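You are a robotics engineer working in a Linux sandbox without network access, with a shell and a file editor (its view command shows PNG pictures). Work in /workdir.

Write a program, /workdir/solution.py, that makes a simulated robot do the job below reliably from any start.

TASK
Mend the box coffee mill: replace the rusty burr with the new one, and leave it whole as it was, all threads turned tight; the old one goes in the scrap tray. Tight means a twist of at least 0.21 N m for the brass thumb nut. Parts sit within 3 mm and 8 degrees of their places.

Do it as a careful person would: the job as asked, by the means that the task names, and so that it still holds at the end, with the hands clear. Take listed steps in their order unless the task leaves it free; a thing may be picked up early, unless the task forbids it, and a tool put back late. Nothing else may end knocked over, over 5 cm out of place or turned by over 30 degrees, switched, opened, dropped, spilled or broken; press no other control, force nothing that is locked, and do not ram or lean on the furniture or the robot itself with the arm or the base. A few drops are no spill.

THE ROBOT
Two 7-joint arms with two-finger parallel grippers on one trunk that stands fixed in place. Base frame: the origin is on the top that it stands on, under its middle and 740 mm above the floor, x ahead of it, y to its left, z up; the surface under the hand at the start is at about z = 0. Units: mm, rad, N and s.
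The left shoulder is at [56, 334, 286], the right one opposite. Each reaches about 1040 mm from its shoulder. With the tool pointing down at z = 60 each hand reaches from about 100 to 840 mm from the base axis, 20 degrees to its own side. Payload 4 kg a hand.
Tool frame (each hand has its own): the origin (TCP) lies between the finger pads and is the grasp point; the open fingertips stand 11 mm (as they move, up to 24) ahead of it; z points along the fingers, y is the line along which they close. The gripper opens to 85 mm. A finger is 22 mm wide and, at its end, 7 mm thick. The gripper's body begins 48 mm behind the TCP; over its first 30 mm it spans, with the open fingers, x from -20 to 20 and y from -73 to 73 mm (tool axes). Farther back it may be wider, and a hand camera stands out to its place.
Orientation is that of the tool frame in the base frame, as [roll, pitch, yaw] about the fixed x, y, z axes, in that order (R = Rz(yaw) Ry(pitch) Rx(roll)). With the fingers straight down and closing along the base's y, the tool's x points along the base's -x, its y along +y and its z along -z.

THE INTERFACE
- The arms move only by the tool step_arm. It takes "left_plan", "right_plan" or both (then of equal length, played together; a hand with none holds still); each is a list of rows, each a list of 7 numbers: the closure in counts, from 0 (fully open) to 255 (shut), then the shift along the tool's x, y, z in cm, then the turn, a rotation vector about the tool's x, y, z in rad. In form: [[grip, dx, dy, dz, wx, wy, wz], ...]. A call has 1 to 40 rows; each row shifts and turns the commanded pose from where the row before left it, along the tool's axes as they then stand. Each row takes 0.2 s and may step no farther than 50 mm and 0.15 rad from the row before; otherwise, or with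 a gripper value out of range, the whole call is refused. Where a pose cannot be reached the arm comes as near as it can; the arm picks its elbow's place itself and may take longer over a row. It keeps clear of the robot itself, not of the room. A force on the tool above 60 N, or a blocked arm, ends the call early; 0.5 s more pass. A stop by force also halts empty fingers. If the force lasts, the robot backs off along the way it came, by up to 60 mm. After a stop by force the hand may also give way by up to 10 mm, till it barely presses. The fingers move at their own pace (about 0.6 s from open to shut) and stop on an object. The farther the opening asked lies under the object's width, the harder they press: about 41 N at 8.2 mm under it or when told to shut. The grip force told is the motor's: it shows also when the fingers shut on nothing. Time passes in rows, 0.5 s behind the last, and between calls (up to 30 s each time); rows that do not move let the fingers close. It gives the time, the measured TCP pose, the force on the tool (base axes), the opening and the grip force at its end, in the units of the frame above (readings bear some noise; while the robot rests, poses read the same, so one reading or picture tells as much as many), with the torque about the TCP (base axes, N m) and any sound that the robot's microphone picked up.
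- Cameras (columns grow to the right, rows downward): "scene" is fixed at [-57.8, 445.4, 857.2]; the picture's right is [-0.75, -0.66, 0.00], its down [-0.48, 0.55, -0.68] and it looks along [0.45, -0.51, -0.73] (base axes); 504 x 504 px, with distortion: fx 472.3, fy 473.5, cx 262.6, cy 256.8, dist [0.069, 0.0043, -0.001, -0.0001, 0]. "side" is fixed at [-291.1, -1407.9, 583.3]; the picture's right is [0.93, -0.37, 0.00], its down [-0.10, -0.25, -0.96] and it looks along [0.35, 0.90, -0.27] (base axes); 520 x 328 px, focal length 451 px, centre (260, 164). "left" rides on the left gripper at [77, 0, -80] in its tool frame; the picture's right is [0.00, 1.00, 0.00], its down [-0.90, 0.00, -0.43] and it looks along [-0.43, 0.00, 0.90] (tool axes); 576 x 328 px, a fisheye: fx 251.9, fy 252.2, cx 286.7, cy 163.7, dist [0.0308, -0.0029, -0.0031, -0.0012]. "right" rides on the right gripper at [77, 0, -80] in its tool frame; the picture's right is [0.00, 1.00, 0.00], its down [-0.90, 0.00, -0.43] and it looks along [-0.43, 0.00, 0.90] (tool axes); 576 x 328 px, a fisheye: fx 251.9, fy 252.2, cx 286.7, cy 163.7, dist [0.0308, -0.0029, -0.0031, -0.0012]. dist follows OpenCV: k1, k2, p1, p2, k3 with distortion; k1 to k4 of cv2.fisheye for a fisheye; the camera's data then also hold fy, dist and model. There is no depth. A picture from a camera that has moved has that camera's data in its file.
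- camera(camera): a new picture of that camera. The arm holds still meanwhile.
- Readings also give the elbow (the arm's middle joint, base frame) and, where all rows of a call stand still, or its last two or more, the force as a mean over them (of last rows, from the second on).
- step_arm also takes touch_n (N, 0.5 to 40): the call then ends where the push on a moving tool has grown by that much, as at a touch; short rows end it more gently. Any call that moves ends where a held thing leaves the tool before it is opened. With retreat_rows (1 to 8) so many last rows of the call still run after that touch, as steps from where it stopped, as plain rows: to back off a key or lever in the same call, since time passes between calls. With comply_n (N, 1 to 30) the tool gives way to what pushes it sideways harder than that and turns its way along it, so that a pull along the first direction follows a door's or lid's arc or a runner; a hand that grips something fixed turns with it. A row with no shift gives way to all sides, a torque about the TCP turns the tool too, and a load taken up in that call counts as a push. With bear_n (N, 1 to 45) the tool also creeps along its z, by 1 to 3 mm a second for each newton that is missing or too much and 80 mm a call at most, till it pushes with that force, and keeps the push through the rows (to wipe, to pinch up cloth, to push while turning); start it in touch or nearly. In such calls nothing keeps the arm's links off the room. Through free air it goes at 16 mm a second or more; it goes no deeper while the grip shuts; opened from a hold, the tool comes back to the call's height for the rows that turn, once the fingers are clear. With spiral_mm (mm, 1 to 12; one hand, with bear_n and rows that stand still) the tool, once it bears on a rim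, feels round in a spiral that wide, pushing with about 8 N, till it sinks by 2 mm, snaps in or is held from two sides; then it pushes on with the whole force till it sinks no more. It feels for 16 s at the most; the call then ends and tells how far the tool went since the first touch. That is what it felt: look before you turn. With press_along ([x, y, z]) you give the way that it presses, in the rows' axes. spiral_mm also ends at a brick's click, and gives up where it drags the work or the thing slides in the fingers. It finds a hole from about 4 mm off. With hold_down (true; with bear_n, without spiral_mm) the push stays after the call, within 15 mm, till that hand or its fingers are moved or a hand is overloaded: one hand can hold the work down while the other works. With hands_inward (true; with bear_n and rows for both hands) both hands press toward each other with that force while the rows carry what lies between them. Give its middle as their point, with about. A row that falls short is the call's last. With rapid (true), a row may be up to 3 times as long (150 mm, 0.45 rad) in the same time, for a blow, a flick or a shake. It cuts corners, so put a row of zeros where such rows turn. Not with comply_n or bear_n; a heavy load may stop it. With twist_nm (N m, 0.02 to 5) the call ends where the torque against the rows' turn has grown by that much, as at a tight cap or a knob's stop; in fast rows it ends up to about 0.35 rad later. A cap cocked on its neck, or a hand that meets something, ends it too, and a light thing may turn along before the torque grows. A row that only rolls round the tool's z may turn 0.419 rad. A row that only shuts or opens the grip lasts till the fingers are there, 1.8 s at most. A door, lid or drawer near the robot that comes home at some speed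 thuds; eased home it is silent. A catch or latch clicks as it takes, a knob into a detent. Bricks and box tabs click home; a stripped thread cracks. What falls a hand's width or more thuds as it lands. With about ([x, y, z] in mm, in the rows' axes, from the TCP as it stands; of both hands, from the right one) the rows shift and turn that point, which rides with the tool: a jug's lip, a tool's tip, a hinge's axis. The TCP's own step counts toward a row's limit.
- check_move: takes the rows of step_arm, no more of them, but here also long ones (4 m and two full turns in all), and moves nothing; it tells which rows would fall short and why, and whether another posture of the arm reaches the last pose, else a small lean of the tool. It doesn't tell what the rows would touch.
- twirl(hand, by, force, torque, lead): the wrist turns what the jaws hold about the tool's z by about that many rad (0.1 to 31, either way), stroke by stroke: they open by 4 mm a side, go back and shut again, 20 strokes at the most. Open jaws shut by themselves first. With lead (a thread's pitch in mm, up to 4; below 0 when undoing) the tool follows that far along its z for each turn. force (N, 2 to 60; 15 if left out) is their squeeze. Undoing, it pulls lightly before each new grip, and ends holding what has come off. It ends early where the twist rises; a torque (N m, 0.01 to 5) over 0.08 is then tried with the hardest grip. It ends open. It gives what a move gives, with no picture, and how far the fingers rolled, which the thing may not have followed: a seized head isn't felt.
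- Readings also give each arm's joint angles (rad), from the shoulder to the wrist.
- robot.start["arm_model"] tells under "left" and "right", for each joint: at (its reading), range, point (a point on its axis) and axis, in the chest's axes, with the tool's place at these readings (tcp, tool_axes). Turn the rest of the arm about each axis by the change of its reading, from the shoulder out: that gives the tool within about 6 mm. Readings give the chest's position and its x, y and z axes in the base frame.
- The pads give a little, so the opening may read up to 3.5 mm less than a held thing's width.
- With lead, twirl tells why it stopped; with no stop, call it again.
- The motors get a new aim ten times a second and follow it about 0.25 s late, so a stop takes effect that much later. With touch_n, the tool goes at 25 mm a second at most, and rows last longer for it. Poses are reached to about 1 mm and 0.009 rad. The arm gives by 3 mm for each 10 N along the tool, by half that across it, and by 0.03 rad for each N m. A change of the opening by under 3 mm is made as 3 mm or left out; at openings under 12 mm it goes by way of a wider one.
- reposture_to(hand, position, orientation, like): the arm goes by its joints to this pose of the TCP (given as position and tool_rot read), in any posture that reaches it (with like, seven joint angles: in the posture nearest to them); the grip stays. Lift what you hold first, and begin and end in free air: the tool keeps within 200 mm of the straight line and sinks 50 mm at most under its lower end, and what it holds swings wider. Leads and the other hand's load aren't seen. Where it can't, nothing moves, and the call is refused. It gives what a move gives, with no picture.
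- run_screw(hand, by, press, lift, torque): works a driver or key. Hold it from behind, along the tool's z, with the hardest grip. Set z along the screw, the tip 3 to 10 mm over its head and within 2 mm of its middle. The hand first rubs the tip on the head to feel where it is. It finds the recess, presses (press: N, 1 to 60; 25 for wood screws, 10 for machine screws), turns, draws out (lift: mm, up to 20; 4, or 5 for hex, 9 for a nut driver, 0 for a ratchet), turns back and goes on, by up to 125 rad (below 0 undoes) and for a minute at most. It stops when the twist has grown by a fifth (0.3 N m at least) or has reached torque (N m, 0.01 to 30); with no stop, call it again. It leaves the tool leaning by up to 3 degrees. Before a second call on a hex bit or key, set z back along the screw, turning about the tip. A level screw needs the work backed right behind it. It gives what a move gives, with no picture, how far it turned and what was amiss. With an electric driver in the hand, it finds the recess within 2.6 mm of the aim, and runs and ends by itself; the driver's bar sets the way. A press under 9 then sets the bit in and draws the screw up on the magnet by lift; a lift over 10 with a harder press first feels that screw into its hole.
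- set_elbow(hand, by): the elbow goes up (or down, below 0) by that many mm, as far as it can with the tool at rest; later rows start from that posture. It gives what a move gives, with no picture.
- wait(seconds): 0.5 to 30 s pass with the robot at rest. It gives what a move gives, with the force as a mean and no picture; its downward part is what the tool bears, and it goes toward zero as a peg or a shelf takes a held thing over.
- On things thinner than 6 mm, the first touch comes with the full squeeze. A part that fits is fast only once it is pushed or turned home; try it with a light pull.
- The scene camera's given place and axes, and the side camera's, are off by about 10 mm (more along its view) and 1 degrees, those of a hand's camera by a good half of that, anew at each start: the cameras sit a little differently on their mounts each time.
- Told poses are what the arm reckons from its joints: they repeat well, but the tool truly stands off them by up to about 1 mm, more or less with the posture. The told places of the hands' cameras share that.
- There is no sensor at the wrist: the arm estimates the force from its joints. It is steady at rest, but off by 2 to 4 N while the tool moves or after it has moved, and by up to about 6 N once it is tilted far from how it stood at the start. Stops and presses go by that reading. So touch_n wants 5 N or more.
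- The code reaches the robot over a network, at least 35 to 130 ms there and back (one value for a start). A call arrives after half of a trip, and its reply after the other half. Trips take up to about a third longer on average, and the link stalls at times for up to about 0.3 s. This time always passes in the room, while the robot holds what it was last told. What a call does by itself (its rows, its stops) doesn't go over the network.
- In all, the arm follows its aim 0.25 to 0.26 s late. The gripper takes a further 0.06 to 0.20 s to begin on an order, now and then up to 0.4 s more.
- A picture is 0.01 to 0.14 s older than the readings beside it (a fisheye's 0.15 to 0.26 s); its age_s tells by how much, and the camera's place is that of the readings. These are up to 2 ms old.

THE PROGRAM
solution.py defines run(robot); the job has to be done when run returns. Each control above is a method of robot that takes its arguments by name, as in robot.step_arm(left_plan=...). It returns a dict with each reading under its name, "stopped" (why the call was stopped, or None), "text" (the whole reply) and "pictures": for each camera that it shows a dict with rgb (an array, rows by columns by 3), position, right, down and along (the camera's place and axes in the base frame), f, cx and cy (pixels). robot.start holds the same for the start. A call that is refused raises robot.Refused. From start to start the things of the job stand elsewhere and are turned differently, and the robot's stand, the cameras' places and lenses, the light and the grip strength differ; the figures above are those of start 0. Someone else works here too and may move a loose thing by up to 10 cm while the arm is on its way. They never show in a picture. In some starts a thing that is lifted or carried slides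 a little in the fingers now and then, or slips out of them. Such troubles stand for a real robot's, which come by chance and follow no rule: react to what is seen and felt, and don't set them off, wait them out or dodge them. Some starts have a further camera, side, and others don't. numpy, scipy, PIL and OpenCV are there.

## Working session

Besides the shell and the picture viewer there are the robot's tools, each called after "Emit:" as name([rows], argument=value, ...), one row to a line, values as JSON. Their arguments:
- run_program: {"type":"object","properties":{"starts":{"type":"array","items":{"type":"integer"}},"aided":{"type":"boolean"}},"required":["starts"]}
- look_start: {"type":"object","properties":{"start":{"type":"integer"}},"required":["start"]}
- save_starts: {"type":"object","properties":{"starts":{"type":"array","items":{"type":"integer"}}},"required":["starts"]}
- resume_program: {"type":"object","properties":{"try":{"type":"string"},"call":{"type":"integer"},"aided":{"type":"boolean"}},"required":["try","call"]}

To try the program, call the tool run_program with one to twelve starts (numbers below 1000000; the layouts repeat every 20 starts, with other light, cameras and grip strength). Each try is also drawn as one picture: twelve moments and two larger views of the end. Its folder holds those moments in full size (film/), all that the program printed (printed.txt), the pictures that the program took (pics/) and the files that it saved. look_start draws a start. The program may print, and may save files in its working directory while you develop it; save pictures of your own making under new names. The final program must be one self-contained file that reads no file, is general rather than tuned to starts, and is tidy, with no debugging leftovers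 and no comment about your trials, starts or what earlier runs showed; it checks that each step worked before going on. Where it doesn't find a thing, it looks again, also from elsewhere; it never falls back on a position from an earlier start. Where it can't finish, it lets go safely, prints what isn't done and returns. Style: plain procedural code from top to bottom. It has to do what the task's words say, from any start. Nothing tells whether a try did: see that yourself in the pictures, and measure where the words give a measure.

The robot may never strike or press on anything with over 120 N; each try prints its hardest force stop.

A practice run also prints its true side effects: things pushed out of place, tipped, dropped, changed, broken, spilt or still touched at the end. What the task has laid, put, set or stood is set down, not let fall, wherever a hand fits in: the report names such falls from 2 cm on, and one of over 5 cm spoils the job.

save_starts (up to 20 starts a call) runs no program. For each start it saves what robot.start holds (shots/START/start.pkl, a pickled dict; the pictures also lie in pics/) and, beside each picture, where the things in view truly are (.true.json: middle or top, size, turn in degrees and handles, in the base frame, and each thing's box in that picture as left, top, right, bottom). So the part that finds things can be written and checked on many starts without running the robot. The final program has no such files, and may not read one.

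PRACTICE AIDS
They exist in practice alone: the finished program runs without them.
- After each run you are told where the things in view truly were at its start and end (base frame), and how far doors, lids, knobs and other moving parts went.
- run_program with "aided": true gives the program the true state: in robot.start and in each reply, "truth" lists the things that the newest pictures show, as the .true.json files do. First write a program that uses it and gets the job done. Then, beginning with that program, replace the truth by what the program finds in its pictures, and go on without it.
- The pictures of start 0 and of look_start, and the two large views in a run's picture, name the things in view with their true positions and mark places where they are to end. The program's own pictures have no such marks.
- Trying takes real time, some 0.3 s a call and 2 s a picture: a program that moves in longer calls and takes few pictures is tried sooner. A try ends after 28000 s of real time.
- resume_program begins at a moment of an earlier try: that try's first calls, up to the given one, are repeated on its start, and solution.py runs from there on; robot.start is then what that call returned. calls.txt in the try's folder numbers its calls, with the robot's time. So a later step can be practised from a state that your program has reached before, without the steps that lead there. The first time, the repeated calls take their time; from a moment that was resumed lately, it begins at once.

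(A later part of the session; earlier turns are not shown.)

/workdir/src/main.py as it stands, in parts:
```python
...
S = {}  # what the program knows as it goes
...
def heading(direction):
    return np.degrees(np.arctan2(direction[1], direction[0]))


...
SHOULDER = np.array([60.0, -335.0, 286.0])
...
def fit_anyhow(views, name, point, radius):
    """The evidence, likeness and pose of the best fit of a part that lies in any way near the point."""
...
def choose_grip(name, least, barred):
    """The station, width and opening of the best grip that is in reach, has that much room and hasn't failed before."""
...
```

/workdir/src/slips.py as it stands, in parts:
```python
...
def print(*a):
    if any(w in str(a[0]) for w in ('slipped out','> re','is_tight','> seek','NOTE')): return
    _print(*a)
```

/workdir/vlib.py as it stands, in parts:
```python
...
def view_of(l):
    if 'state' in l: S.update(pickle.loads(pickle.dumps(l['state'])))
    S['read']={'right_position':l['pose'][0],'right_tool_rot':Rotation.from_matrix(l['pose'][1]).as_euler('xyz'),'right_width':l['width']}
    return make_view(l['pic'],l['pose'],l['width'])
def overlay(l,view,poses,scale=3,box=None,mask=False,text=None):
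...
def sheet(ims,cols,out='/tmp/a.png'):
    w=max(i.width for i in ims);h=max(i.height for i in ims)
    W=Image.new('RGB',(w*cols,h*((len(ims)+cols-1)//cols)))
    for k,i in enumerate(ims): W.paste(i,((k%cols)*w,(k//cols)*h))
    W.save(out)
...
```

Emit:
run_program(starts=[0,3,4,5,8,10,12,14,17,19,20,22], aided=true)

```text
start 0: the program ran to its end; ended at 781 s after 371 calls; force stops 0; side effects: none; picture: runs/025_start0/film.png
truly, at the start (base frame, mm): new burr middle [254.0, -111.0, 20.0], turned -8.0 degrees; grinding ring middle [315.0, 130.0, 79.0], turned -90.0 degrees; brass hopper middle [315.0, 130.0, 110.0], turned -90.0 degrees; spacer sleeve middle [315.0, 130.0, 118.0], turned -90.0 degrees; crank handle middle [315.0, 116.0, 149.0], turned -90.0 degrees; brass thumb nut middle [315.0, 130.0, 157.0], turned -90.0 degrees; rusty burr middle [315.0, 130.0, 78.0], turned -90.0 degrees; scrap tray inside top [355.0, -200.0, 12.0], turned -90.0 degrees; scrap tray middle [355.0, -200.0, 20.0], turned -90.0 degrees; box coffee mill leaflet middle [606.0, 127.0, 133.0], turned -89.0 degrees; box mill body middle [315.0, 130.0, 84.0], turned -90.0 degrees; box mill drawer middle [308.0, 130.0, 31.0], slid to 0.0 (shut 0.0, open 60.0); green board middle [335.0, 130.0, 4.0], turned -90.0 degrees; blue napkin middle [334.0, -421.0, 25.0], its own corners [[350.0, -389.0, 1.0], [444.0, -429.0, 1.0], [366.0, -370.0, 36.0], [214.0, -402.0, 30.0]], 18% lying open
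truly, at the end (base frame, mm): new burr middle [315.0, 131.0, 78.0], turned -9.0 degrees; grinding ring middle [315.0, 131.0, 79.0], turned -91.0 degrees; brass hopper middle [316.0, 131.0, 110.0], turned -90.0 degrees; spacer sleeve middle [315.0, 131.0, 118.0], turned -91.0 degrees; crank handle middle [316.0, 117.0, 148.0], turned -90.0 degrees; brass thumb nut middle [316.0, 131.0, 156.0], turned 164.0 degrees; rusty burr middle [353.0, -198.0, 24.0], turned -80.0 degrees; scrap tray inside top [355.0, -200.0, 12.0], turned -90.0 degrees; scrap tray middle [355.0, -200.0, 20.0], turned -90.0 degrees; blue napkin middle [334.0, -421.0, 25.0], its own corners [[350.0, -389.0, 1.0], [444.0, -429.0, 1.0], [366.0, -370.0, 36.0], [214.0, -402.0, 30.0]], 18% lying open; box mill body middle [316.0, 131.0, 84.0], turned -90.0 degrees; box mill drawer middle [309.0, 131.0, 31.0], slid to 0.0 (shut 0.0, open 60.0); green board middle [335.0, 130.0, 4.0], turned -90.0 degrees
truly, parts that move: box mill drawer slides from 0 (shut) to 60 (open) mm: 0 at the start, 0 to 0 on the way, 0 at the end
[2|-1] TODO [('in', 'nut'), ('out', 'crank'), ('in', 'crank')]
[179|10] FELL crank out r 54 [ -0.6 -13.7 148. ] tilt 3
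[416|40] FELL crank in r 97 [  40.9 -145.2   23. ] tilt 0
[508|51] FELL nut in r 36 [183.9  22.1  20. ] tilt 165
The mill is mended and the old burr lies in the scrap tray.
[781|64] end real 2596

start 3: the program ran to its end; ended at 798 s after 368 calls; force stops 0; side effects: mill nut was dropped, not set down; mill crank was dropped, not set down; mill burr was dropped, not set down; picture: runs/025_start3/film.png
truly, at the start (base frame, mm): new burr middle [204.0, 53.0, 20.0], turned -123.0 degrees; grinding ring middle [265.0, 180.0, 79.0], turned -90.0 degrees; brass hopper middle [265.0, 180.0, 110.0], turned -90.0 degrees; spacer sleeve middle [265.0, 180.0, 118.0], turned -90.0 degrees; crank handle middle [265.0, 166.0, 149.0], turned -90.0 degrees; brass thumb nut middle [265.0, 180.0, 157.0], turned -90.0 degrees; scrap tray inside top [227.0, -93.0, 12.0], turned 70.0 degrees; box coffee mill leaflet middle [554.0, 159.0, 133.0], turned -91.0 degrees; box mill body middle [265.0, 180.0, 84.0], turned -90.0 degrees; box mill drawer middle [258.0, 180.0, 31.0], slid to 0.0 (shut 0.0, open 60.0); green board middle [285.0, 180.0, 4.0], turned -90.0 degrees; scrap tray middle [227.0, -93.0, 20.0], turned 70.0 degrees
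truly, at the end (base frame, mm): new burr middle [266.0, 179.0, 78.0], turned -141.0 degrees; grinding ring middle [266.0, 179.0, 79.0], turned -88.0 degrees; brass hopper middle [266.0, 179.0, 110.0], turned -89.0 degrees; spacer sleeve middle [266.0, 179.0, 118.0], turned -87.0 degrees; crank handle middle [267.0, 165.0, 148.0], turned -89.0 degrees; brass thumb nut middle [266.0, 178.0, 156.0], turned 43.0 degrees; rusty burr middle [226.0, -93.0, 24.0], turned -87.0 degrees; scrap tray inside top [227.0, -93.0, 12.0], turned 70.0 degrees; scrap tray middle [227.0, -93.0, 20.0], turned 70.0 degrees; blue napkin middle [284.0, -371.0, 25.0], its own corners [[300.0, -339.0, 1.0], [394.0, -379.0, 1.0], [316.0, -320.0, 36.0], [164.0, -352.0, 30.0]], 18% lying open; box mill body middle [266.0, 178.0, 84.0], turned -88.0 degrees; box mill drawer middle [259.0, 178.0, 31.0], slid to 0.0 (shut 0.0, open 60.0); green board middle [285.0, 180.0, 4.0], turned -90.0 degrees
truly, parts that move: box mill drawer slides from 0 (shut) to 60 (open) mm: 0 at the start, 0 to 0 on the way, 0 at the end
[1|-1] TODO [('in', 'crank'), ('out', 'nut'), ('in', 'new burr')]
[158|8] FELL nut out r 72 [185.1  63.   15. ] tilt 29
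[401|29] FELL new burr in r 114 [ -65.6 -124.9   20. ] tilt 0
[560|52] FELL crank in r 100 [  59.4 -139.    23. ] tilt 0
The mill is mended and the old burr lies in the scrap tray.
[798|66] end real 2631

start 4: the program ran to its end; ended at 795 s after 358 calls; force stops 0; side effects: none; picture: runs/025_start4/film.png
truly, at the start (base frame, mm): new burr middle [210.0, 97.0, 20.0], turned -49.0 degrees; grinding ring middle [265.0, 230.0, 79.0], turned -90.0 degrees; brass hopper middle [265.0, 230.0, 110.0], turned -90.0 degrees; spacer sleeve middle [265.0, 230.0, 118.0], turned -90.0 degrees; crank handle middle [265.0, 216.0, 149.0], turned -90.0 degrees; brass thumb nut middle [265.0, 230.0, 157.0], turned -90.0 degrees; scrap tray inside top [305.0, -100.0, 12.0], turned -90.0 degrees; scrap tray middle [305.0, -100.0, 20.0], turned -90.0 degrees; box coffee mill leaflet middle [550.0, 230.0, 133.0], turned -90.0 degrees; box mill body middle [265.0, 230.0, 84.0], turned -90.0 degrees; box mill drawer middle [258.0, 230.0, 31.0], slid to 0.0 (shut 0.0, open 60.0); green board middle [285.0, 230.0, 4.0], turned -90.0 degrees; instant coffee jar lid middle [870.0, 420.0, 256.0], turned 180.0 degrees; instant coffee jar middle [870.0, 420.0, 190.0], turned 180.0 degrees; blue napkin middle [284.0, -321.0, 25.0], its own corners [[300.0, -289.0, 1.0], [394.0, -329.0, 1.0], [316.0, -270.0, 36.0], [164.0, -302.0, 30.0]], 18% lying open
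truly, at the end (base frame, mm): new burr middle [264.0, 231.0, 78.0], turned -119.0 degrees; grinding ring middle [265.0, 230.0, 79.0], turned -60.0 degrees; brass hopper middle [265.0, 231.0, 110.0], turned -90.0 degrees; spacer sleeve middle [265.0, 231.0, 118.0], turned -91.0 degrees; crank handle middle [265.0, 217.0, 148.0], turned -90.0 degrees; brass thumb nut middle [265.0, 230.0, 156.0], turned 62.0 degrees; rusty burr middle [306.0, -99.0, 24.0], turned -115.0 degrees; scrap tray inside top [305.0, -102.0, 12.0], turned -88.0 degrees; scrap tray middle [305.0, -102.0, 20.0], turned -88.0 degrees; blue napkin middle [284.0, -321.0, 25.0], its own corners [[300.0, -289.0, 1.0], [394.0, -329.0, 1.0], [316.0, -270.0, 36.0], [164.0, -302.0, 30.0]], 18% lying open; box mill body middle [265.0, 230.0, 84.0], turned -90.0 degrees; box mill drawer middle [258.0, 230.0, 31.0], slid to 0.0 (shut 0.0, open 60.0); green board middle [285.0, 230.0, 4.0], turned -90.0 degrees
truly, parts that move: box mill drawer slides from 0 (shut) to 60 (open) mm: 0 at the start, 0 to 0 on the way, 0 at the end
[2|-1] TODO [('out', 'old burr'), ('off', 'crank'), ('in', 'nut')]
[183|10] FELL crank off r 123 [  0.5 -14.5 148. ] tilt 3
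[304|20] FELL old burr out r 52 [   1.3 -255.5   23. ] tilt 117
[595|53] FELL nut in r 85 [119.8 -82.6  17. ] tilt 0
The mill is mended and the old burr lies in the scrap tray.
[795|63] end real 2591

start 5: the program ran to its end; ended at 792 s after 334 calls; force stops 0; side effects: none; picture: runs/025_start5/film.png
truly, at the start (base frame, mm): new burr middle [255.0, -85.0, 20.0], turned -90.0 degrees; grinding ring middle [315.0, 130.0, 79.0], turned -90.0 degrees; brass hopper middle [315.0, 130.0, 110.0], turned -90.0 degrees; spacer sleeve middle [315.0, 130.0, 118.0], turned -90.0 degrees; crank handle middle [315.0, 116.0, 149.0], turned -90.0 degrees; brass thumb nut middle [315.0, 130.0, 157.0], turned -90.0 degrees; scrap tray inside top [355.0, -200.0, 12.0], turned -90.0 degrees; box coffee mill leaflet middle [600.0, 130.0, 133.0], turned -90.0 degrees; scrap tray middle [355.0, -200.0, 20.0], turned -90.0 degrees; box mill body middle [315.0, 130.0, 84.0], turned -90.0 degrees; box mill drawer middle [308.0, 130.0, 31.0], slid to 0.0 (shut 0.0, open 60.0); green board middle [335.0, 130.0, 4.0], turned -90.0 degrees
truly, at the end (base frame, mm): new burr middle [314.0, 129.0, 78.0], turned -90.0 degrees; grinding ring middle [314.0, 129.0, 79.0], turned -87.0 degrees; brass hopper middle [314.0, 129.0, 110.0], turned -96.0 degrees; spacer sleeve middle [314.0, 129.0, 118.0], turned -98.0 degrees; crank handle middle [314.0, 116.0, 148.0], turned -89.0 degrees; brass thumb nut middle [314.0, 129.0, 156.0], turned 95.0 degrees; rusty burr middle [352.0, -199.0, 24.0], turned -76.0 degrees; scrap tray inside top [355.0, -200.0, 12.0], turned -90.0 degrees; scrap tray middle [355.0, -200.0, 20.0], turned -90.0 degrees; blue napkin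 middle [334.0, -421.0, 25.0], its own corners [[350.0, -389.0, 1.0], [444.0, -429.0, 1.0], [366.0, -370.0, 36.0], [214.0, -402.0, 30.0]], 18% lying open; box mill body middle [314.0, 129.0, 84.0], turned -89.0 degrees; box mill drawer middle [307.0, 129.0, 31.0], slid to 0.0 (shut 0.0, open 60.0); green board middle [335.0, 130.0, 4.0], turned -90.0 degrees
truly, parts that move: box mill drawer slides from 0 (shut) to 60 (open) mm: 0 at the start, 0 to 0 on the way, 0 at the end
[4|-1] TODO [('out', 'crank'), ('out', 'nut'), ('out', 'nut')]
[160|8] FELL nut out r 116 [101.7  20.8  17. ] tilt 0
[212|13] FELL crank out r 90 [113.6 -68.2  19. ] tilt 90
The mill is mended and the old burr lies in the scrap tray.
[792|58] end real 2580

start 8: the program ran to its end; ended at 733 s after 351 calls; force stops 0; side effects: none; picture: runs/025_start8/film.png
truly, at the start (base frame, mm): new burr middle [253.0, 19.0, 20.0], turned -29.0 degrees; grinding ring middle [315.0, 130.0, 79.0], turned -90.0 degrees; brass hopper middle [315.0, 130.0, 110.0], turned -90.0 degrees; spacer sleeve middle [315.0, 130.0, 118.0], turned -90.0 degrees; crank handle middle [315.0, 116.0, 149.0], turned -90.0 degrees; brass thumb nut middle [315.0, 130.0, 157.0], turned -90.0 degrees; rusty burr middle [315.0, 130.0, 78.0], turned -90.0 degrees; scrap tray inside top [317.0, -91.0, 12.0], turned 28.0 degrees; scrap tray middle [317.0, -91.0, 20.0], turned 28.0 degrees; box mill body middle [315.0, 130.0, 84.0], turned -90.0 degrees; box coffee mill leaflet middle [600.0, 130.0, 133.0], turned -90.0 degrees; box mill drawer middle [308.0, 130.0, 31.0], slid to 0.0 (shut 0.0, open 60.0); green board middle [335.0, 130.0, 4.0], turned -90.0 degrees; instant coffee jar lid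 middle [920.0, 320.0, 256.0], turned 180.0 degrees; instant coffee jar middle [920.0, 320.0, 190.0], turned 180.0 degrees
truly, at the end (base frame, mm): new burr middle [315.0, 129.0, 78.0], turned -39.0 degrees; grinding ring middle [315.0, 129.0, 79.0], turned -106.0 degrees; brass hopper middle [315.0, 129.0, 110.0], turned -90.0 degrees; spacer sleeve middle [315.0, 129.0, 118.0], turned -73.0 degrees; crank handle middle [315.0, 116.0, 148.0], turned -90.0 degrees; brass thumb nut middle [315.0, 129.0, 156.0], turned -18.0 degrees; rusty burr middle [319.0, -90.0, 24.0], turned -86.0 degrees; scrap tray inside top [317.0, -91.0, 12.0], turned 28.0 degrees; scrap tray middle [317.0, -91.0, 20.0], turned 28.0 degrees; box mill body middle [315.0, 129.0, 84.0], turned -89.0 degrees; box mill drawer middle [308.0, 129.0, 31.0], slid to 0.0 (shut 0.0, open 60.0); green board middle [335.0, 130.0, 4.0], turned -90.0 degrees; blue napkin middle [334.0, -421.0, 25.0], its own corners [[350.0, -389.0, 1.0], [444.0, -429.0, 1.0], [366.0, -370.0, 36.0], [214.0, -402.0, 30.0]], 18% lying open; box coffee mill leaflet middle [600.0, 130.0, 133.0], turned -90.0 degrees
truly, parts that move: box mill drawer slides from 0 (shut) to 60 (open) mm: 0 at the start, 0 to 0 on the way, 0 at the end
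[2|-1] TODO [('off', 'old burr'), ('out', 'nut'), ('in', 'crank')]
[162|8] FELL nut out r 34 [ -1.   -0.4 164. ] tilt 0
[319|22] FELL old burr off r 87 [-0.4  0.9 78. ] tilt 0
[487|46] FELL crank in r 101 [ 103.7 -116.1   23. ] tilt 0
The mill is mended and the old burr lies in the scrap tray.
[733|60] end real 2502

start 10: the program ran to its end; ended at 792 s after 362 calls; force stops 0; side effects: mill burr was dropped, not set down; mill nut was dropped, not set down; picture: runs/025_start10/film.png
truly, at the start (base frame, mm): new burr middle [195.0, -30.0, 20.0], turned 23.0 degrees; grinding ring middle [265.0, 130.0, 79.0], turned -90.0 degrees; brass hopper middle [265.0, 130.0, 110.0], turned -90.0 degrees; spacer sleeve middle [265.0, 130.0, 118.0], turned -90.0 degrees; crank handle middle [265.0, 116.0, 149.0], turned -90.0 degrees; brass thumb nut middle [265.0, 130.0, 157.0], turned -90.0 degrees; scrap tray inside top [227.0, -138.0, 12.0], turned -95.0 degrees; box coffee mill leaflet middle [550.0, 130.0, 133.0], turned -90.0 degrees; instant coffee jar lid middle [870.0, 320.0, 256.0], turned 180.0 degrees; box mill body middle [265.0, 130.0, 84.0], turned -90.0 degrees; scrap tray middle [227.0, -138.0, 20.0], turned -95.0 degrees; box mill drawer middle [258.0, 130.0, 31.0], slid to 0.0 (shut 0.0, open 60.0); instant coffee jar middle [870.0, 320.0, 190.0], turned 180.0 degrees; frappe glass middle [880.0, 490.0, 208.0], turned 38.0 degrees; green board middle [285.0, 130.0, 4.0], turned -90.0 degrees
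truly, at the end (base frame, mm): new burr middle [264.0, 131.0, 78.0], turned -46.0 degrees; grinding ring middle [265.0, 131.0, 79.0], turned -83.0 degrees; brass hopper middle [265.0, 131.0, 110.0], turned -90.0 degrees; spacer sleeve middle [265.0, 131.0, 118.0], turned -91.0 degrees; crank handle middle [264.0, 117.0, 148.0], turned -91.0 degrees; brass thumb nut middle [264.0, 130.0, 156.0], turned 95.0 degrees; rusty burr middle [229.0, -139.0, 24.0], turned -70.0 degrees; scrap tray inside top [227.0, -138.0, 12.0], turned -95.0 degrees; scrap tray middle [227.0, -138.0, 20.0], turned -95.0 degrees; blue napkin middle [284.0, -421.0, 25.0], its own corners [[300.0, -389.0, 1.0], [394.0, -429.0, 1.0], [316.0, -370.0, 36.0], [164.0, -402.0, 30.0]], 18% lying open; box mill body middle [264.0, 130.0, 84.0], turned -90.0 degrees; box mill drawer middle [258.0, 130.0, 31.0], slid to 0.0 (shut 0.0, open 60.0); green board middle [285.0, 130.0, 4.0], turned -90.0 degrees
truly, parts that move: box mill drawer slides from 0 (shut) to 60 (open) mm: 0 at the start, 0 to 0 on the way, 0 at the end
[2|-1] TODO [('out', 'nut'), ('in', 'nut'), ('in', 'new burr')]
[160|8] FELL nut out r 112 [94.8 27.2 17. ] tilt 0
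[335|25] FELL new burr in r 74 [ -5.6 -86.2  20. ] tilt 0
[589|56] FELL nut in r 83 [95.2 27.6 17. ] tilt 0
The mill is mended and the old burr lies in the scrap tray.
[792|66] end real 2564

start 12: the program ran to its end; ended at 1345 s after 433 calls; force stops 0; side effects: none; picture: runs/025_start12/film.png
truly, at the start (base frame, mm): new burr middle [183.0, -49.0, 20.0], turned -168.0 degrees; grinding ring middle [265.0, 230.0, 79.0], turned -90.0 degrees; brass hopper middle [265.0, 230.0, 110.0], turned -90.0 degrees; spacer sleeve middle [265.0, 230.0, 118.0], turned -90.0 degrees; crank handle middle [265.0, 216.0, 149.0], turned -90.0 degrees; brass thumb nut middle [265.0, 230.0, 157.0], turned -90.0 degrees; scrap tray inside top [305.0, -100.0, 12.0], turned -90.0 degrees; scrap tray middle [305.0, -100.0, 20.0], turned -90.0 degrees; box coffee mill leaflet middle [562.0, 213.0, 133.0], turned -91.0 degrees; box mill body middle [265.0, 230.0, 84.0], turned -90.0 degrees
truly, at the end (base frame, mm): new burr middle [265.0, 231.0, 78.0], turned 171.0 degrees; grinding ring middle [265.0, 231.0, 79.0], turned -90.0 degrees; brass hopper middle [266.0, 230.0, 110.0], turned -88.0 degrees; spacer sleeve middle [266.0, 230.0, 118.0], turned -89.0 degrees; crank handle middle [236.0, 82.0, 23.0], turned -108.0 degrees; brass thumb nut middle [390.0, 140.0, 17.0], turned -33.0 degrees; rusty burr middle [307.0, -101.0, 24.0], turned -80.0 degrees; scrap tray inside top [305.0, -100.0, 12.0], turned -90.0 degrees; scrap tray middle [305.0, -100.0, 20.0], turned -90.0 degrees; box mill body middle [265.0, 230.0, 84.0], turned -90.0 degrees; box mill drawer middle [258.0, 230.0, 31.0], slid to 0.0 (shut 0.0, open 60.0); green board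 middle [285.0, 230.0, 4.0], turned -90.0 degrees; box coffee mill leaflet middle [562.0, 213.0, 133.0], turned -91.0 degrees; blue napkin middle [284.0, -321.0, 25.0], its own corners [[300.0, -289.0, 1.0], [394.0, -329.0, 1.0], [316.0, -270.0, 36.0], [164.0, -302.0, 30.0]], 18% lying open
truly, parts that move: box mill drawer slides from 0 (shut) to 60 (open) mm: 0 at the start, 0 to 0 on the way, 0 at the end
[2|-1] TODO [('in', 'crank'), ('in', 'hopper'), ('in', 'crank')]
[359|30] FELL hopper in r 90 [ -55.5 -122.3   26. ] tilt 0
[487|45] FELL crank in r 8 [   7.8 -164.1   19. ] tilt 90
Not done, from putting the mill together with the new burr on: the crank could not be stood up
[1345|94] end real 3597

start 14: the program ran to its end; ended at 717 s after 338 calls; force stops 0; side effects: none; picture: runs/025_start14/film.png
truly, at the start (base frame, mm): new burr middle [202.0, -86.0, 20.0], turned -19.0 degrees; grinding ring middle [265.0, 180.0, 79.0], turned -90.0 degrees; brass hopper middle [265.0, 180.0, 110.0], turned -90.0 degrees; spacer sleeve middle [265.0, 180.0, 118.0], turned -90.0 degrees; crank handle middle [265.0, 166.0, 149.0], turned -90.0 degrees; brass thumb nut middle [265.0, 180.0, 157.0], turned -90.0 degrees; scrap tray inside top [305.0, -150.0, 12.0], turned -90.0 degrees; scrap tray middle [305.0, -150.0, 20.0], turned -90.0 degrees; box coffee mill leaflet middle [556.0, 177.0, 133.0], turned -89.0 degrees; box mill body middle [265.0, 180.0, 84.0], turned -90.0 degrees; box mill drawer middle [258.0, 180.0, 31.0], slid to 0.0 (shut 0.0, open 60.0); green board middle [285.0, 180.0, 4.0], turned -90.0 degrees
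truly, at the end (base frame, mm): new burr middle [265.0, 180.0, 78.0], turned -29.0 degrees; grinding ring middle [266.0, 181.0, 79.0], turned -90.0 degrees; brass hopper middle [265.0, 180.0, 110.0], turned -89.0 degrees; spacer sleeve middle [265.0, 180.0, 118.0], turned -90.0 degrees; crank handle middle [265.0, 167.0, 148.0], turned -90.0 degrees; brass thumb nut middle [265.0, 180.0, 156.0], turned 92.0 degrees; rusty burr middle [306.0, -152.0, 24.0], turned -80.0 degrees; scrap tray inside top [305.0, -150.0, 12.0], turned -90.0 degrees; scrap tray middle [305.0, -150.0, 20.0], turned -90.0 degrees; blue napkin middle [284.0, -371.0, 25.0], its own corners [[300.0, -339.0, 1.0], [394.0, -379.0, 1.0], [316.0, -320.0, 36.0], [164.0, -352.0, 30.0]], 18% lying open; box mill body middle [265.0, 180.0, 84.0], turned -90.0 degrees; box mill drawer middle [258.0, 180.0, 31.0], slid to 0.0 (shut 0.0, open 60.0); green board middle [285.0, 180.0, 4.0], turned -90.0 degrees
truly, parts that move: box mill drawer slides from 0 (shut) to 60 (open) mm: 0 at the start, 0 to 0 on the way, 0 at the end
[3|-1] TODO [('in', 'nut'), ('out', 'nut'), ('in', 'crank')]
[161|8] FELL nut out r 109 [97.7 29.  17. ] tilt 0
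[428|41] FELL crank in r 87 [  23.9 -147.8   23. ] tilt 0
[522|52] FELL nut in r 105 [99.  31.2 17. ] tilt 0
The mill is mended and the old burr lies in the scrap tray.
[717|61] end real 2460

start 17: the program ran to its end; ended at 337 s after 142 calls; force stops 0; side effects: none; picture: runs/025_start17/film.png
truly, at the start (base frame, mm): new burr middle [265.0, -178.0, 20.0], turned 34.0 degrees; grinding ring middle [315.0, 80.0, 79.0], turned -90.0 degrees; brass hopper middle [315.0, 80.0, 110.0], turned -90.0 degrees; spacer sleeve middle [315.0, 80.0, 118.0], turned -90.0 degrees; crank handle middle [315.0, 66.0, 149.0], turned -90.0 degrees; brass thumb nut middle [315.0, 80.0, 157.0], turned -90.0 degrees; scrap tray inside top [355.0, -250.0, 12.0], turned -90.0 degrees; box coffee mill leaflet middle [612.0, 115.0, 133.0], turned -90.0 degrees; box mill body middle [315.0, 80.0, 84.0], turned -90.0 degrees; box mill drawer middle [308.0, 80.0, 31.0], slid to 0.0 (shut 0.0, open 60.0); green board middle [335.0, 80.0, 4.0], turned -90.0 degrees; scrap tray middle [355.0, -250.0, 20.0], turned -90.0 degrees; blue napkin middle [334.0, -471.0, 25.0], its own corners [[350.0, -439.0, 1.0], [444.0, -479.0, 1.0], [366.0, -420.0, 36.0], [214.0, -452.0, 30.0]], 18% lying open
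truly, at the end (base frame, mm): new burr middle [265.0, -178.0, 20.0], turned 34.0 degrees; grinding ring middle [316.0, 79.0, 79.0], turned -89.0 degrees; brass hopper middle [316.0, 79.0, 110.0], turned -89.0 degrees; spacer sleeve middle [490.0, -68.0, 18.0], turned -152.0 degrees; crank handle middle [353.0, -68.0, 23.0], turned -119.0 degrees; brass thumb nut middle [449.0, 96.0, 17.0], turned -62.0 degrees; scrap tray inside top [355.0, -250.0, 12.0], turned -90.0 degrees; box mill body middle [316.0, 79.0, 84.0], turned -89.0 degrees; box coffee mill leaflet middle [612.0, 115.0, 133.0], turned -90.0 degrees; scrap tray middle [355.0, -250.0, 20.0], turned -90.0 degrees; box mill drawer middle [309.0, 79.0, 31.0], slid to 0.0 (shut 0.0, open 60.0); green board middle [335.0, 80.0, 4.0], turned -90.0 degrees
truly, parts that move: box mill drawer slides from 0 (shut) to 60 (open) mm: 0 at the start, 0 to 0 on the way, 0 at the end
[3|-1] TODO [('in', 'nut'), ('in', 'hopper'), ('in', 'nut')]
Not done, from taking the mill apart on: the hand cannot get at the sleeve
[337|28] end real 899

start 19: the program ran to its end; ended at 800 s after 363 calls; force stops 0; side effects: none; picture: runs/025_start19/film.png
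truly, at the start (base frame, mm): new burr middle [237.0, -236.0, 20.0], turned 17.0 degrees; grinding ring middle [315.0, 30.0, 79.0], turned -90.0 degrees; brass hopper middle [315.0, 30.0, 110.0], turned -90.0 degrees; spacer sleeve middle [315.0, 30.0, 118.0], turned -90.0 degrees; crank handle middle [315.0, 16.0, 149.0], turned -90.0 degrees; brass thumb nut middle [315.0, 30.0, 157.0], turned -90.0 degrees; scrap tray inside top [355.0, -300.0, 12.0], turned -90.0 degrees; box mill body middle [315.0, 30.0, 84.0], turned -90.0 degrees; box mill drawer middle [308.0, 30.0, 31.0], slid to 0.0 (shut 0.0, open 60.0); green board middle [335.0, 30.0, 4.0], turned -90.0 degrees; box coffee mill leaflet middle [609.0, 65.0, 133.0], turned -88.0 degrees; scrap tray middle [355.0, -300.0, 20.0], turned -90.0 degrees
truly, at the end (base frame, mm): new burr middle [314.0, 30.0, 78.0], turned 10.0 degrees; grinding ring middle [315.0, 30.0, 79.0], turned -104.0 degrees; brass hopper middle [314.0, 30.0, 110.0], turned 149.0 degrees; spacer sleeve middle [314.0, 30.0, 118.0], turned -89.0 degrees; crank handle middle [314.0, 16.0, 148.0], turned -90.0 degrees; brass thumb nut middle [313.0, 30.0, 156.0], turned -26.0 degrees; rusty burr middle [355.0, -302.0, 24.0], turned -86.0 degrees; scrap tray inside top [356.0, -300.0, 12.0], turned -90.0 degrees; scrap tray middle [356.0, -300.0, 20.0], turned -90.0 degrees; blue napkin middle [334.0, -521.0, 25.0], its own corners [[350.0, -489.0, 1.0], [444.0, -529.0, 1.0], [366.0, -470.0, 36.0], [214.0, -502.0, 30.0]], 18% lying open; box mill body middle [313.0, 30.0, 84.0], turned -90.0 degrees; box mill drawer middle [307.0, 30.0, 31.0], slid to 0.0 (shut 0.0, open 60.0); green board middle [336.0, 30.0, 4.0], turned -90.0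 degrees
truly, parts that move: box mill drawer slides from 0 (shut) to 60 (open) mm: 0 at the start, 0 to 0 on the way, 0 at the end
[6|-1] TODO [('out', 'nut'), ('in', 'hopper'), ('out', 'old burr')]
[162|8] FELL nut out r 11 [ -2.2  -1.4 164. ] tilt 0
[312|20] FELL old burr out r 29 [-1.9 -1.1 78. ] tilt 0
[442|39] FELL hopper in r 33 [-35.8 -80.   43. ] tilt 67
The mill is mended and the old burr lies in the scrap tray.
[800|65] end real 2730

start 20: the program ran to its end; ended at 948 s after 380 calls; force stops 0; side effects: mill crank was dropped, not set down; mill burr old was dropped, not set down; mill hopper was dropped, not set down; picture: runs/025_start20/film.png
truly, at the start (base frame, mm): new burr middle [254.0, -111.0, 20.0], turned -8.0 degrees; grinding ring middle [315.0, 130.0, 79.0], turned -90.0 degrees; brass hopper middle [315.0, 130.0, 110.0], turned -90.0 degrees; spacer sleeve middle [315.0, 130.0, 118.0], turned -90.0 degrees; crank handle middle [315.0, 116.0, 149.0], turned -90.0 degrees; brass thumb nut middle [315.0, 130.0, 157.0], turned -90.0 degrees; rusty burr middle [315.0, 130.0, 78.0], turned -90.0 degrees; scrap tray inside top [355.0, -200.0, 12.0], turned -90.0 degrees; box coffee mill leaflet middle [606.0, 127.0, 133.0], turned -89.0 degrees; box mill body middle [315.0, 130.0, 84.0], turned -90.0 degrees; box mill drawer middle [308.0, 130.0, 31.0], slid to 0.0 (shut 0.0, open 60.0); green board middle [335.0, 130.0, 4.0], turned -90.0 degrees; scrap tray middle [355.0, -200.0, 20.0], turned -90.0 degrees
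truly, at the end (base frame, mm): new burr middle [314.0, 131.0, 78.0], turned -9.0 degrees; grinding ring middle [314.0, 131.0, 79.0], turned -90.0 degrees; brass hopper middle [314.0, 130.0, 110.0], turned -89.0 degrees; spacer sleeve middle [314.0, 130.0, 118.0], turned -90.0 degrees; crank handle middle [314.0, 117.0, 149.0], turned -91.0 degrees; brass thumb nut middle [314.0, 130.0, 156.0], turned 25.0 degrees; rusty burr middle [352.0, -201.0, 24.0], turned -77.0 degrees; scrap tray inside top [355.0, -200.0, 12.0], turned -90.0 degrees; scrap tray middle [355.0, -200.0, 20.0], turned -90.0 degrees; blue napkin middle [334.0, -421.0, 25.0], its own corners [[350.0, -389.0, 1.0], [444.0, -429.0, 1.0], [366.0, -370.0, 36.0], [214.0, -402.0, 30.0]], 18% lying open; box mill body middle [314.0, 130.0, 84.0], turned -90.0 degrees; box mill drawer middle [307.0, 130.0, 31.0], slid to 0.0 (shut 0.0, open 60.0); green board middle [335.0, 130.0, 4.0], turned -90.0 degrees
truly, parts that move: box mill drawer slides from 0 (shut) to 60 (open) mm: 0 at the start, 0 to 0 on the way, 0 at the end
[4|-1] TODO [('in', 'hopper'), ('out', 'old burr'), ('out', 'crank')]
[189|10] FELL crank out r 105 [  79.  -132.5   19. ] tilt 90
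[413|25] FELL old burr out r 118 [ 13.  -86.8  20. ] tilt 0
[644|52] FELL hopper in r 113 [ -60.1 -128.    26. ] tilt 0
The mill is mended and the old burr lies in the scrap tray.
[948|74] end real 2973

start 22: the program ran to its end; ended at 1055 s after 423 calls; force stops 0; side effects: none; picture: runs/025_start22/film.png
truly, at the start (base frame, mm): new burr middle [269.0, 14.0, 20.0], turned 86.0 degrees; grinding ring middle [315.0, 130.0, 79.0], turned -90.0 degrees; brass hopper middle [315.0, 130.0, 110.0], turned -90.0 degrees; spacer sleeve middle [315.0, 130.0, 118.0], turned -90.0 degrees; crank handle middle [315.0, 116.0, 149.0], turned -90.0 degrees; brass thumb nut middle [315.0, 130.0, 157.0], turned -90.0 degrees; rusty burr middle [315.0, 130.0, 78.0], turned -90.0 degrees; scrap tray inside top [273.0, -176.0, 12.0], turned -171.0 degrees; box coffee mill leaflet middle [610.0, 118.0, 133.0], turned -90.0 degrees; box mill body middle [315.0, 130.0, 84.0], turned -90.0 degrees; scrap tray middle [273.0, -176.0, 20.0], turned -171.0 degrees; box mill drawer middle [308.0, 130.0, 31.0], slid to 0.0 (shut 0.0, open 60.0); green board middle [335.0, 130.0, 4.0], turned -90.0 degrees
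truly, at the end (base frame, mm): new burr middle [316.0, 131.0, 78.0], turned 85.0 degrees; grinding ring middle [316.0, 132.0, 79.0], turned -107.0 degrees; brass hopper middle [316.0, 131.0, 110.0], turned 30.0 degrees; spacer sleeve middle [316.0, 131.0, 118.0], turned -79.0 degrees; crank handle middle [316.0, 117.0, 148.0], turned -91.0 degrees; brass thumb nut middle [316.0, 130.0, 156.0], turned 17.0 degrees; rusty burr middle [271.0, -175.0, 24.0], turned -85.0 degrees; scrap tray inside top [273.0, -176.0, 12.0], turned -171.0 degrees; scrap tray middle [273.0, -176.0, 20.0], turned -171.0 degrees; blue napkin middle [334.0, -421.0, 25.0], its own corners [[350.0, -389.0, 1.0], [444.0, -429.0, 1.0], [366.0, -370.0, 36.0], [214.0, -402.0, 30.0]], 18% lying open; box mill body middle [316.0, 130.0, 84.0], turned -89.0 degrees; box mill drawer middle [309.0, 130.0, 31.0], slid to 0.0 (shut 0.0, open 60.0); green board middle [335.0, 130.0, 4.0], turned -90.0 degrees
truly, parts that move: box mill drawer slides from 0 (shut) to 60 (open) mm: 0 at the start, 0 to 0 on the way, 0 at the end
[3|-1] TODO [('off', 'crank'), ('out', 'sleeve'), ('out', 'old burr')]
[182|10] FELL crank off r 95 [ -1.  -14.1 148. ] tilt 4
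[390|25] FELL sleeve out r 15 [ -0.8  -0.3 118. ] tilt 0
[487|33] FELL old burr out r 70 [-11.8 -83.3  20. ] tilt 0
The mill is mended and the old burr lies in the scrap tray.
[1055|76] end real 3242
```

```bash
cd /workdir; sed -n '/> pick_up sleeve/,$p' runs/025_start17/trace.txt | grep -E '^\[[0-9]+\|' | sed 's/np.float64//g; s/np.int64//g; s/array//g; s/  */ /g' | cut -c1-200 | head -70; for s in 0 5 10 14 4 8 19; do grep is_tight runs/025_start$s/trace.txt | cut -c1-250; done
```

```text
[185|11] > pick_up sleeve
[185|11] > approach sleeve
[191|11] travel [315.9 80. 204. ] -90 0 J [ 0.4 0.7 -1. 1.5 0.6 1.3 0. ]
[191|12] check_mill True 0.8 err [0.1 0.9 0. ] tilt 0/0 h 1/-89
[191|12] check_on_shaft sleeve True 0.82 err [0.1 0.9 0. ] tilt 0/0 h 1/-89
[191|12] < approach sleeve True
[195|12] descend True [-0.1 0.1 0. ] [0.1, 0.3, 0.8]
[197|12] seize sleeve True 20.1 31.5 [0.1, 0.3, 0.7] yaw -90
[200|12] > set_aside sleeve
[200|12] > touch_down 
[200|12] free_spot [450.1 35. 46.1] -90.0
[203|12] NOTE ['heard: thud', 'stopped in row 9 (right hand): the held thing left the tool; the commanded pose is now the measured one'] [450.1, 35.6, 140.5] 10.5 [0.4, 0.4, -1.4]
[203|12] > recover sleeve
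[204|12] > hunt sleeve
[207|12] travel [450.2 -0.5 315. ] -90 25 J [-0.3 0.6 -1.3 1.5 0.4 1.1 0.6]
[207|13] strangers [[483.0, -62.0]]
[207|13] > look_round 
[212|13] travel [420.7 -51.5 110. ] -10 0 J [-0. 1. -1.3 1.7 1. 1.2 1.4]
[217|14] travel [484.7 -60.1 210. ] -130 0 J [ 0.1 0.7 -0.9 1.4 0.5 1.3 -0.1]
[221|15] travel [447.7 -78.7 145. ] -220 0 J [ 0.3 0.6 -0.5 1.7 0.3 0.9 -1.6]
[221|16] < look_round 3
[221|16] fit_anyhow sleeve [482.8 -62.4 25. ] 120.32 0.7 [490.7 -67.7 18. ] tilt 89 h -65 true [[490.0, -68.0, 18.0], 89]
[221|16] > rescue sleeve
[221|16] choose_grip sleeve 1.0 None
[221|16] < rescue sleeve False
[221|16] in_the_way sleeve crank
[221|16] > pick_up crank
[221|16] > approach crank
[234|16] travel [359.2 -53.7 85.5] -119 0 J [ 0.2 0.7 -0.8 1.9 0.7 0.8 -0.4]
[234|17] recognise crank True 0.8 err [-0.1 0.7 0. ] tilt 0/0 h -119/-119
[234|17] < approach crank True
[242|17] descend True [-0.1 0.2 0.3] [-1.8, 0.4, 0.1]
[243|17] seize crank True 22.0 32.1 [-1.7, 0.4, 0.4] yaw -119
[244|17] > set_aside crank
[244|17] > touch_down 
[244|17] free_spot [359.9 -54.8 36. ] -118.91
[246|17] travel [359.9 -54.8 86. ] -119 0 J [ 0.2 0.7 -0.8 1.9 0.7 0.8 -0.4]
[249|17] lower -0.39 [-1.1, 0.3, -1.4] xy [0. 0.4]
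[251|18] recognise crank True 0.81 err [-0.3 0.6 0. ] tilt 0/0 h -119/-119
[251|18] < set_aside crank True
[254|18] > hunt sleeve
[258|18] travel [466.9 -84.7 315. ] -119 25 J [-0.6 0.4 -1.3 1.7 0.3 0.9 0.3]
[258|19] strangers [[483.0, -64.0]]
[258|19] > look_round 
[263|19] travel [421.2 -53.4 110. ] -10 0 J [-0. 1. -1.3 1.7 1. 1.3 1.4]
[268|20] travel [485.2 -62. 210. ] -130 0 J [ 0.1 0.7 -0.9 1.4 0.6 1.3 -0.1]
[272|21] travel [448.2 -80.6 145. ] -220 0 J [ 0.2 0.6 -0.5 1.7 0.3 0.9 -1.6]
[272|22] < look_round 3
[272|22] fit_anyhow sleeve [483.2 -64.3 25. ] 122.4 0.71 [490.8 -68.2 17.9] tilt 90 h -66 true [[490.0, -68.0, 18.0], 89]
[272|22] > rescue sleeve
[272|22] choose_grip sleeve 1.0 None
[272|22] < rescue sleeve False
[272|22] in_the_way sleeve crank
[272|22] > pick_up crank
[272|22] > approach crank
[286|22] travel [359.5 -54.2 85.5] -119 0 J [ 0.2 0.7 -0.9 1.9 0.8 0.9 -0.4]
[286|23] recognise crank True 0.81 err [-0.4 0. 0. ] tilt 0/0 h -119/-119
[286|23] < approach crank True
[293|23] descend True [ 0.4 0.2 -0.5] [0.0, 2.2, -0.8]
[294|23] seize crank True 22.0 30.5 [0.0, 2.3, -0.9] yaw -119
[296|23] > set_aside crank
[296|23] > touch_down 
[296|23] free_spot [360.1 -55. 35. ] -118.91
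[298|23] travel [360.1 -55. 85. ] -119 0 J [ 0.2 0.7 -0.9 1.9 0.8 0.9 -0.4]
[301|23] lower -0.16 [0.0, 0.0, 0.7] xy [-0. -0.3]
[303|24] recognise crank True 0.81 err [-0.2 1.2 0. ] tilt 0/0 h -119/-119
[303|24] < set_aside crank True
[306|24] > hunt sleeve
[310|24] travel [467.2 -85. 315. ] -119 25 J [-0.6 0.5 -1.4 1.7 0.4 0.9 0.2]
[310|25] strangers [[483.0, -64.0]]
[762|62] is_tight  True [-2, 3, 10, 10, -6, -13, -6, -5, 3, 0, 8, 7, 17, -3, -2, -8, 3, 2, -5, 8, -1, 20, -7, 14, -7, -13, 1, 11, 19, 6, 21, 15, 37, 35, 58, 34, 41, 31, 9, 38, 45, 72]
[774|56] is_tight  True [6, -1, -6, -2, -6, -7, -3, -8, 7, -7, -2, 1, -15, -8, -6, -3, 3, 7, -12, -4, -4, 8, 7, -5, 11, 6, 19, 27, 29, 41, 40]
[773|64] is_tight  True [7, 1, 22, 12, 16, 4, 12, 8, 14, 11, 16, 23, 6, 6, 13, 16, 14, 18, 9, 17, 5, -4, 19, 15, 14, 34, 27, 33, 35, 46, 49, 45, 33, 33, 36, 54, 55]
[697|59] is_tight  True [1, 21, 0, 9, -13, -16, 11, 6, 12, 10, 6, 13, 8, -8, 21, 21, -4, 6, 12, 10, 9, 2, 15, 14, 9, 1, 35, 36, 47, 30, 41, 56, 50, 35, 41, 56, 67]
[776|61] is_tight  True [-8, -5, 3, 1, -6, -2, 6, -1, -8, -3, -14, 13, 3, -9, 11, 2, 4, 1, -1, 9, 4, -5, 14, -6, 5, -4, 8, 1, 18, 36, 41, 51]
[714|58] is_tight  True [-4, 2, -9, 6, 3, 11, 12, 19, 12, 12, 19, 5, 11, 13, 4, 3, 13, 5, 9, 17, 16, 9, 8, 2, 3, 10, 21, 23, 37, 43, 46, 48, 24, 37, 18, 41, 47, 36, 38]
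[780|63] is_tight  True [14, 14, 23, 27, 10, 22, -1, 10, 23, 12, 12, 14, 22, 1, 6, 14, 16, 0, 20, -3, 16, 19, 7, 16, 29, 32, 25, 29, 29, 39, 46, 55, 67, 60]
```

```bash
cd /workdir; ./tr 025_start12 "FELL crank" 75 | grep -v "strangers"
```

```text
[487|45] FELL crank in r 8 [ 7.8 -164.1 19. ] tilt 90
[487|45] > recover crank
[492|46] check_on_shaft crank False 
[510|50] fit_anyhow crank [289. 112.2 25. ] 366.83 0.65 [274.9 66. 19.2] tilt 89 h 161 true [[274.0, 66.0, 19.0], 90]
[510|50] choose_grip crank 1.0 (([284.2, 114.9, 35. ]), -20, 0, 20, 34)
[551|50] descend True [ 0.3 0.3 -0.3] [-0.6, -1.0, 2.3]
[552|50] seize crank True 20.2 35.8 [-0.3, -1.5, 2.6] yaw -20
[555|50] > stand_up crank
[555|50] > touch_down 
[570|50] lower -1.86 [-3.8, -0.6, -0.5] xy [0.1 0.1]
[597|54] fit_anyhow crank [234.6 79.3 25. ] 458.88 0.76 [235.5 79.9 22.5] tilt 1 h 61 true [[235.0, 81.0, 23.0], 0]
[597|54] choose_grip crank 1.0 (([220. , 33.4, 43.4]), -110, 0, 20, 34)
[635|54] descend True [-0.2 0.4 -0.4] [-0.4, -1.8, 2.1]
[636|54] seize crank True 20.2 35.8 [-0.5, -3.1, 2.6] yaw -110
[639|54] > stand_up crank
[639|54] > touch_down 
[643|54] lower -1.62 [-0.9, -1.4, 1.2] xy [ 0.4 -0.4]
[665|58] fit_anyhow crank [235.2 80.1 25. ] 458.77 0.76 [235.8 81.3 22.4] tilt 1 h 64 true [[236.0, 82.0, 23.0], 0]
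[665|58] choose_grip crank 1.0 (([220.5, 34.7, 43.4]), -90, 0, 20, 34)
[703|58] descend True [-0.8 -0.7 -0.6] [0.1, -1.4, 0.2]
[705|58] seize crank True 19.4 35.9 [-0.4, -1.3, 2.1] yaw -90
[708|58] > stand_up crank
[708|58] > touch_down 
[712|58] lower -2.09 [-0.2, -1.9, 1.2] xy [ 0. -0.8]
[733|62] fit_anyhow crank [234.5 79.4 25. ] 461.42 0.77 [235.2 80.5 22.5] tilt 1 h 61 true [[235.0, 81.0, 23.0], 0]
[733|62] choose_grip crank 1.0 (([219.5, 34. , 43.4]), -130, 0, 20, 34)
[771|62] descend True [-0.1 0.2 0.3] [0.9, -1.9, 1.6]
[772|62] seize crank True 20.2 35.9 [0.8, -1.9, 1.6] yaw -130
[775|62] > stand_up crank
[775|62] > touch_down 
[780|62] lower -1.29 [-0.7, -2.0, 3.2] xy [0. 0.7]
[802|66] fit_anyhow crank [234.9 81. 25. ] 484.08 0.77 [235.1 82.1 22.9] tilt 1 h 49 true [[235.0, 83.0, 23.0], 0]
[802|66] choose_grip crank 1.0 (([219.4, 35.6, 43.7]), -70, 0, 20, 34)
[841|66] descend True [-0. -0.1 -0.2] [-1.5, -3.3, 1.8]
[842|66] seize crank True 19.4 35.6 [-1.0, -4.2, 2.0] yaw -70
[845|66] > stand_up crank
[845|66] > touch_down 
[850|66] lower -1.65 [-0.9, -3.4, 2.5] xy [ 0.4 -0.2]
[871|70] fit_anyhow crank [235.2 79.9 25. ] 460.79 0.77 [236. 81.3 22.6] tilt 1 h 59 true [[236.0, 82.0, 23.0], 0]
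[871|70] choose_grip crank 1.0 (([220.2, 34.8, 43.5]), -150, 0, 20, 34)
[908|70] descend True [-0.7 -0. 0.3] [-0.6, -2.6, 2.6]
[909|70] seize crank True 20.2 35.6 [-0.1, -2.4, 2.3] yaw -150
[912|70] > stand_up crank
[912|70] > touch_down 
[917|70] lower -1.3 [0.5, -1.4, 2.8] xy [-0.4 -0. ]
[924|70] > untwist 
[948|74] fit_anyhow crank [234.6 80.5 25. ] 456.22 0.76 [234.9 81.3 22.8] tilt 1 h 59 true [[235.0, 82.0, 23.0], 0]
[948|74] choose_grip crank 1.0 (([219.2, 34.8, 43.7]), -50, 0, 20, 34)
[988|74] descend True [ 0. 0.3 -0.5] [-0.3, -1.4, 1.5]
[989|74] seize crank True 19.4 36.0 [-0.1, -1.1, 0.6] yaw -50
[992|74] > stand_up crank
[992|74] > touch_down 
[997|74] lower -1.55 [-0.8, -2.4, 2.4] xy [-0. -0.2]
[1017|78] fit_anyhow crank [234.1 79.6 25. ] 460.78 0.77 [235.3 81.6 22.6] tilt 1 h 59 true [[235.0, 82.0, 23.0], 0]
[1017|78] choose_grip crank 1.0 (([219.5, 35.2, 43.6]), -30, 0, 20, 34)
[1057|78] descend True [0.1 0.4 1. ] [-0.1, -1.3, 2.9]
[1058|78] seize crank True 19.4 35.3 [0.3, -1.9, 3.5] yaw -30
[1061|78] > stand_up crank
[1061|78] > touch_down 
[1066|78] lower -2.23 [-1.7, -1.1, 1.4] xy [ 0. -0.1]
[1086|82] fit_anyhow crank [234.8 79.7 25. ] 458.07 0.76 [235.6 81.6 22.5] tilt 1 h 58 true [[235.0, 82.0, 23.0], 0]
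[1086|82] choose_grip crank 1.0 (([219.8, 35.1, 43.4]), -170, 0, 20, 34)
[1122|82] descend True [-0.3 0.1 -0.6] [-0.7, -0.7, 1.8]
[1124|82] seize crank True 19.4 35.7 [-1.1, 0.5, 1.6] yaw -170
[1126|82] > stand_up crank
[1126|82] > touch_down 
```

```bash
cd /workdir; cat > t12.py <<'E'
from vlib import *
L=pickle.load(open('runs/025_start17/log.pkl','rb'))
vs=[view_of(L[i]) for i in (14,15,16)]
r=fit_anyhow(vs,'sleeve',np.array([482.8,-62.4,25]),55); S['at']['sleeve']=r[2]
print(S['far_edge'],S['board'])
sheet([overlay(L[i],v,{'sleeve':r[2]},1.3) for i,v in zip((14,15,16),vs)],2)
base=S['far_edge']
hy=hand_yaws
for more in (0,30):
  def hand_yaws(position, wanted, step=10.0):
    top = min(heading(position - SHOULDER) - 25, 40)+more
    yaws = wanted + step * np.arange(-36, 37)
    return sorted(yaws[(yaws < top) & (yaws > top - 295-more)], key=lambda yaw: abs(yaw - wanted))
  for d in (0,6,12):
    S['far_edge']=base+d; t=time.time()
    print(more,d,choose_grip('sleeve',1.0,[]),round(time.time()-t))
E
OMP_NUM_THREADS=1 python t12.py
```

```text
494.36383 (array([335.7 ,  81.19]), array([158.6 , 437.14]), array([[ 1., -0.],
       [ 0.,  1.]]))
0 0 None 2
0 6 ((array([485.78, -61.79,  38.4 ]), np.float64(-230.0), 45), 19, 26) 1
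0 12 ((array([485.46, -58.57,  35.57]), np.float64(-240.0), 45), 19, 33) 1
30 0 None 2
30 6 ((array([485.78, -61.79,  38.4 ]), np.float64(-230.0), 45), 19, 26) 2
30 12 ((array([485.46, -58.57,  35.57]), np.float64(-240.0), 45), 19, 33) 1
```

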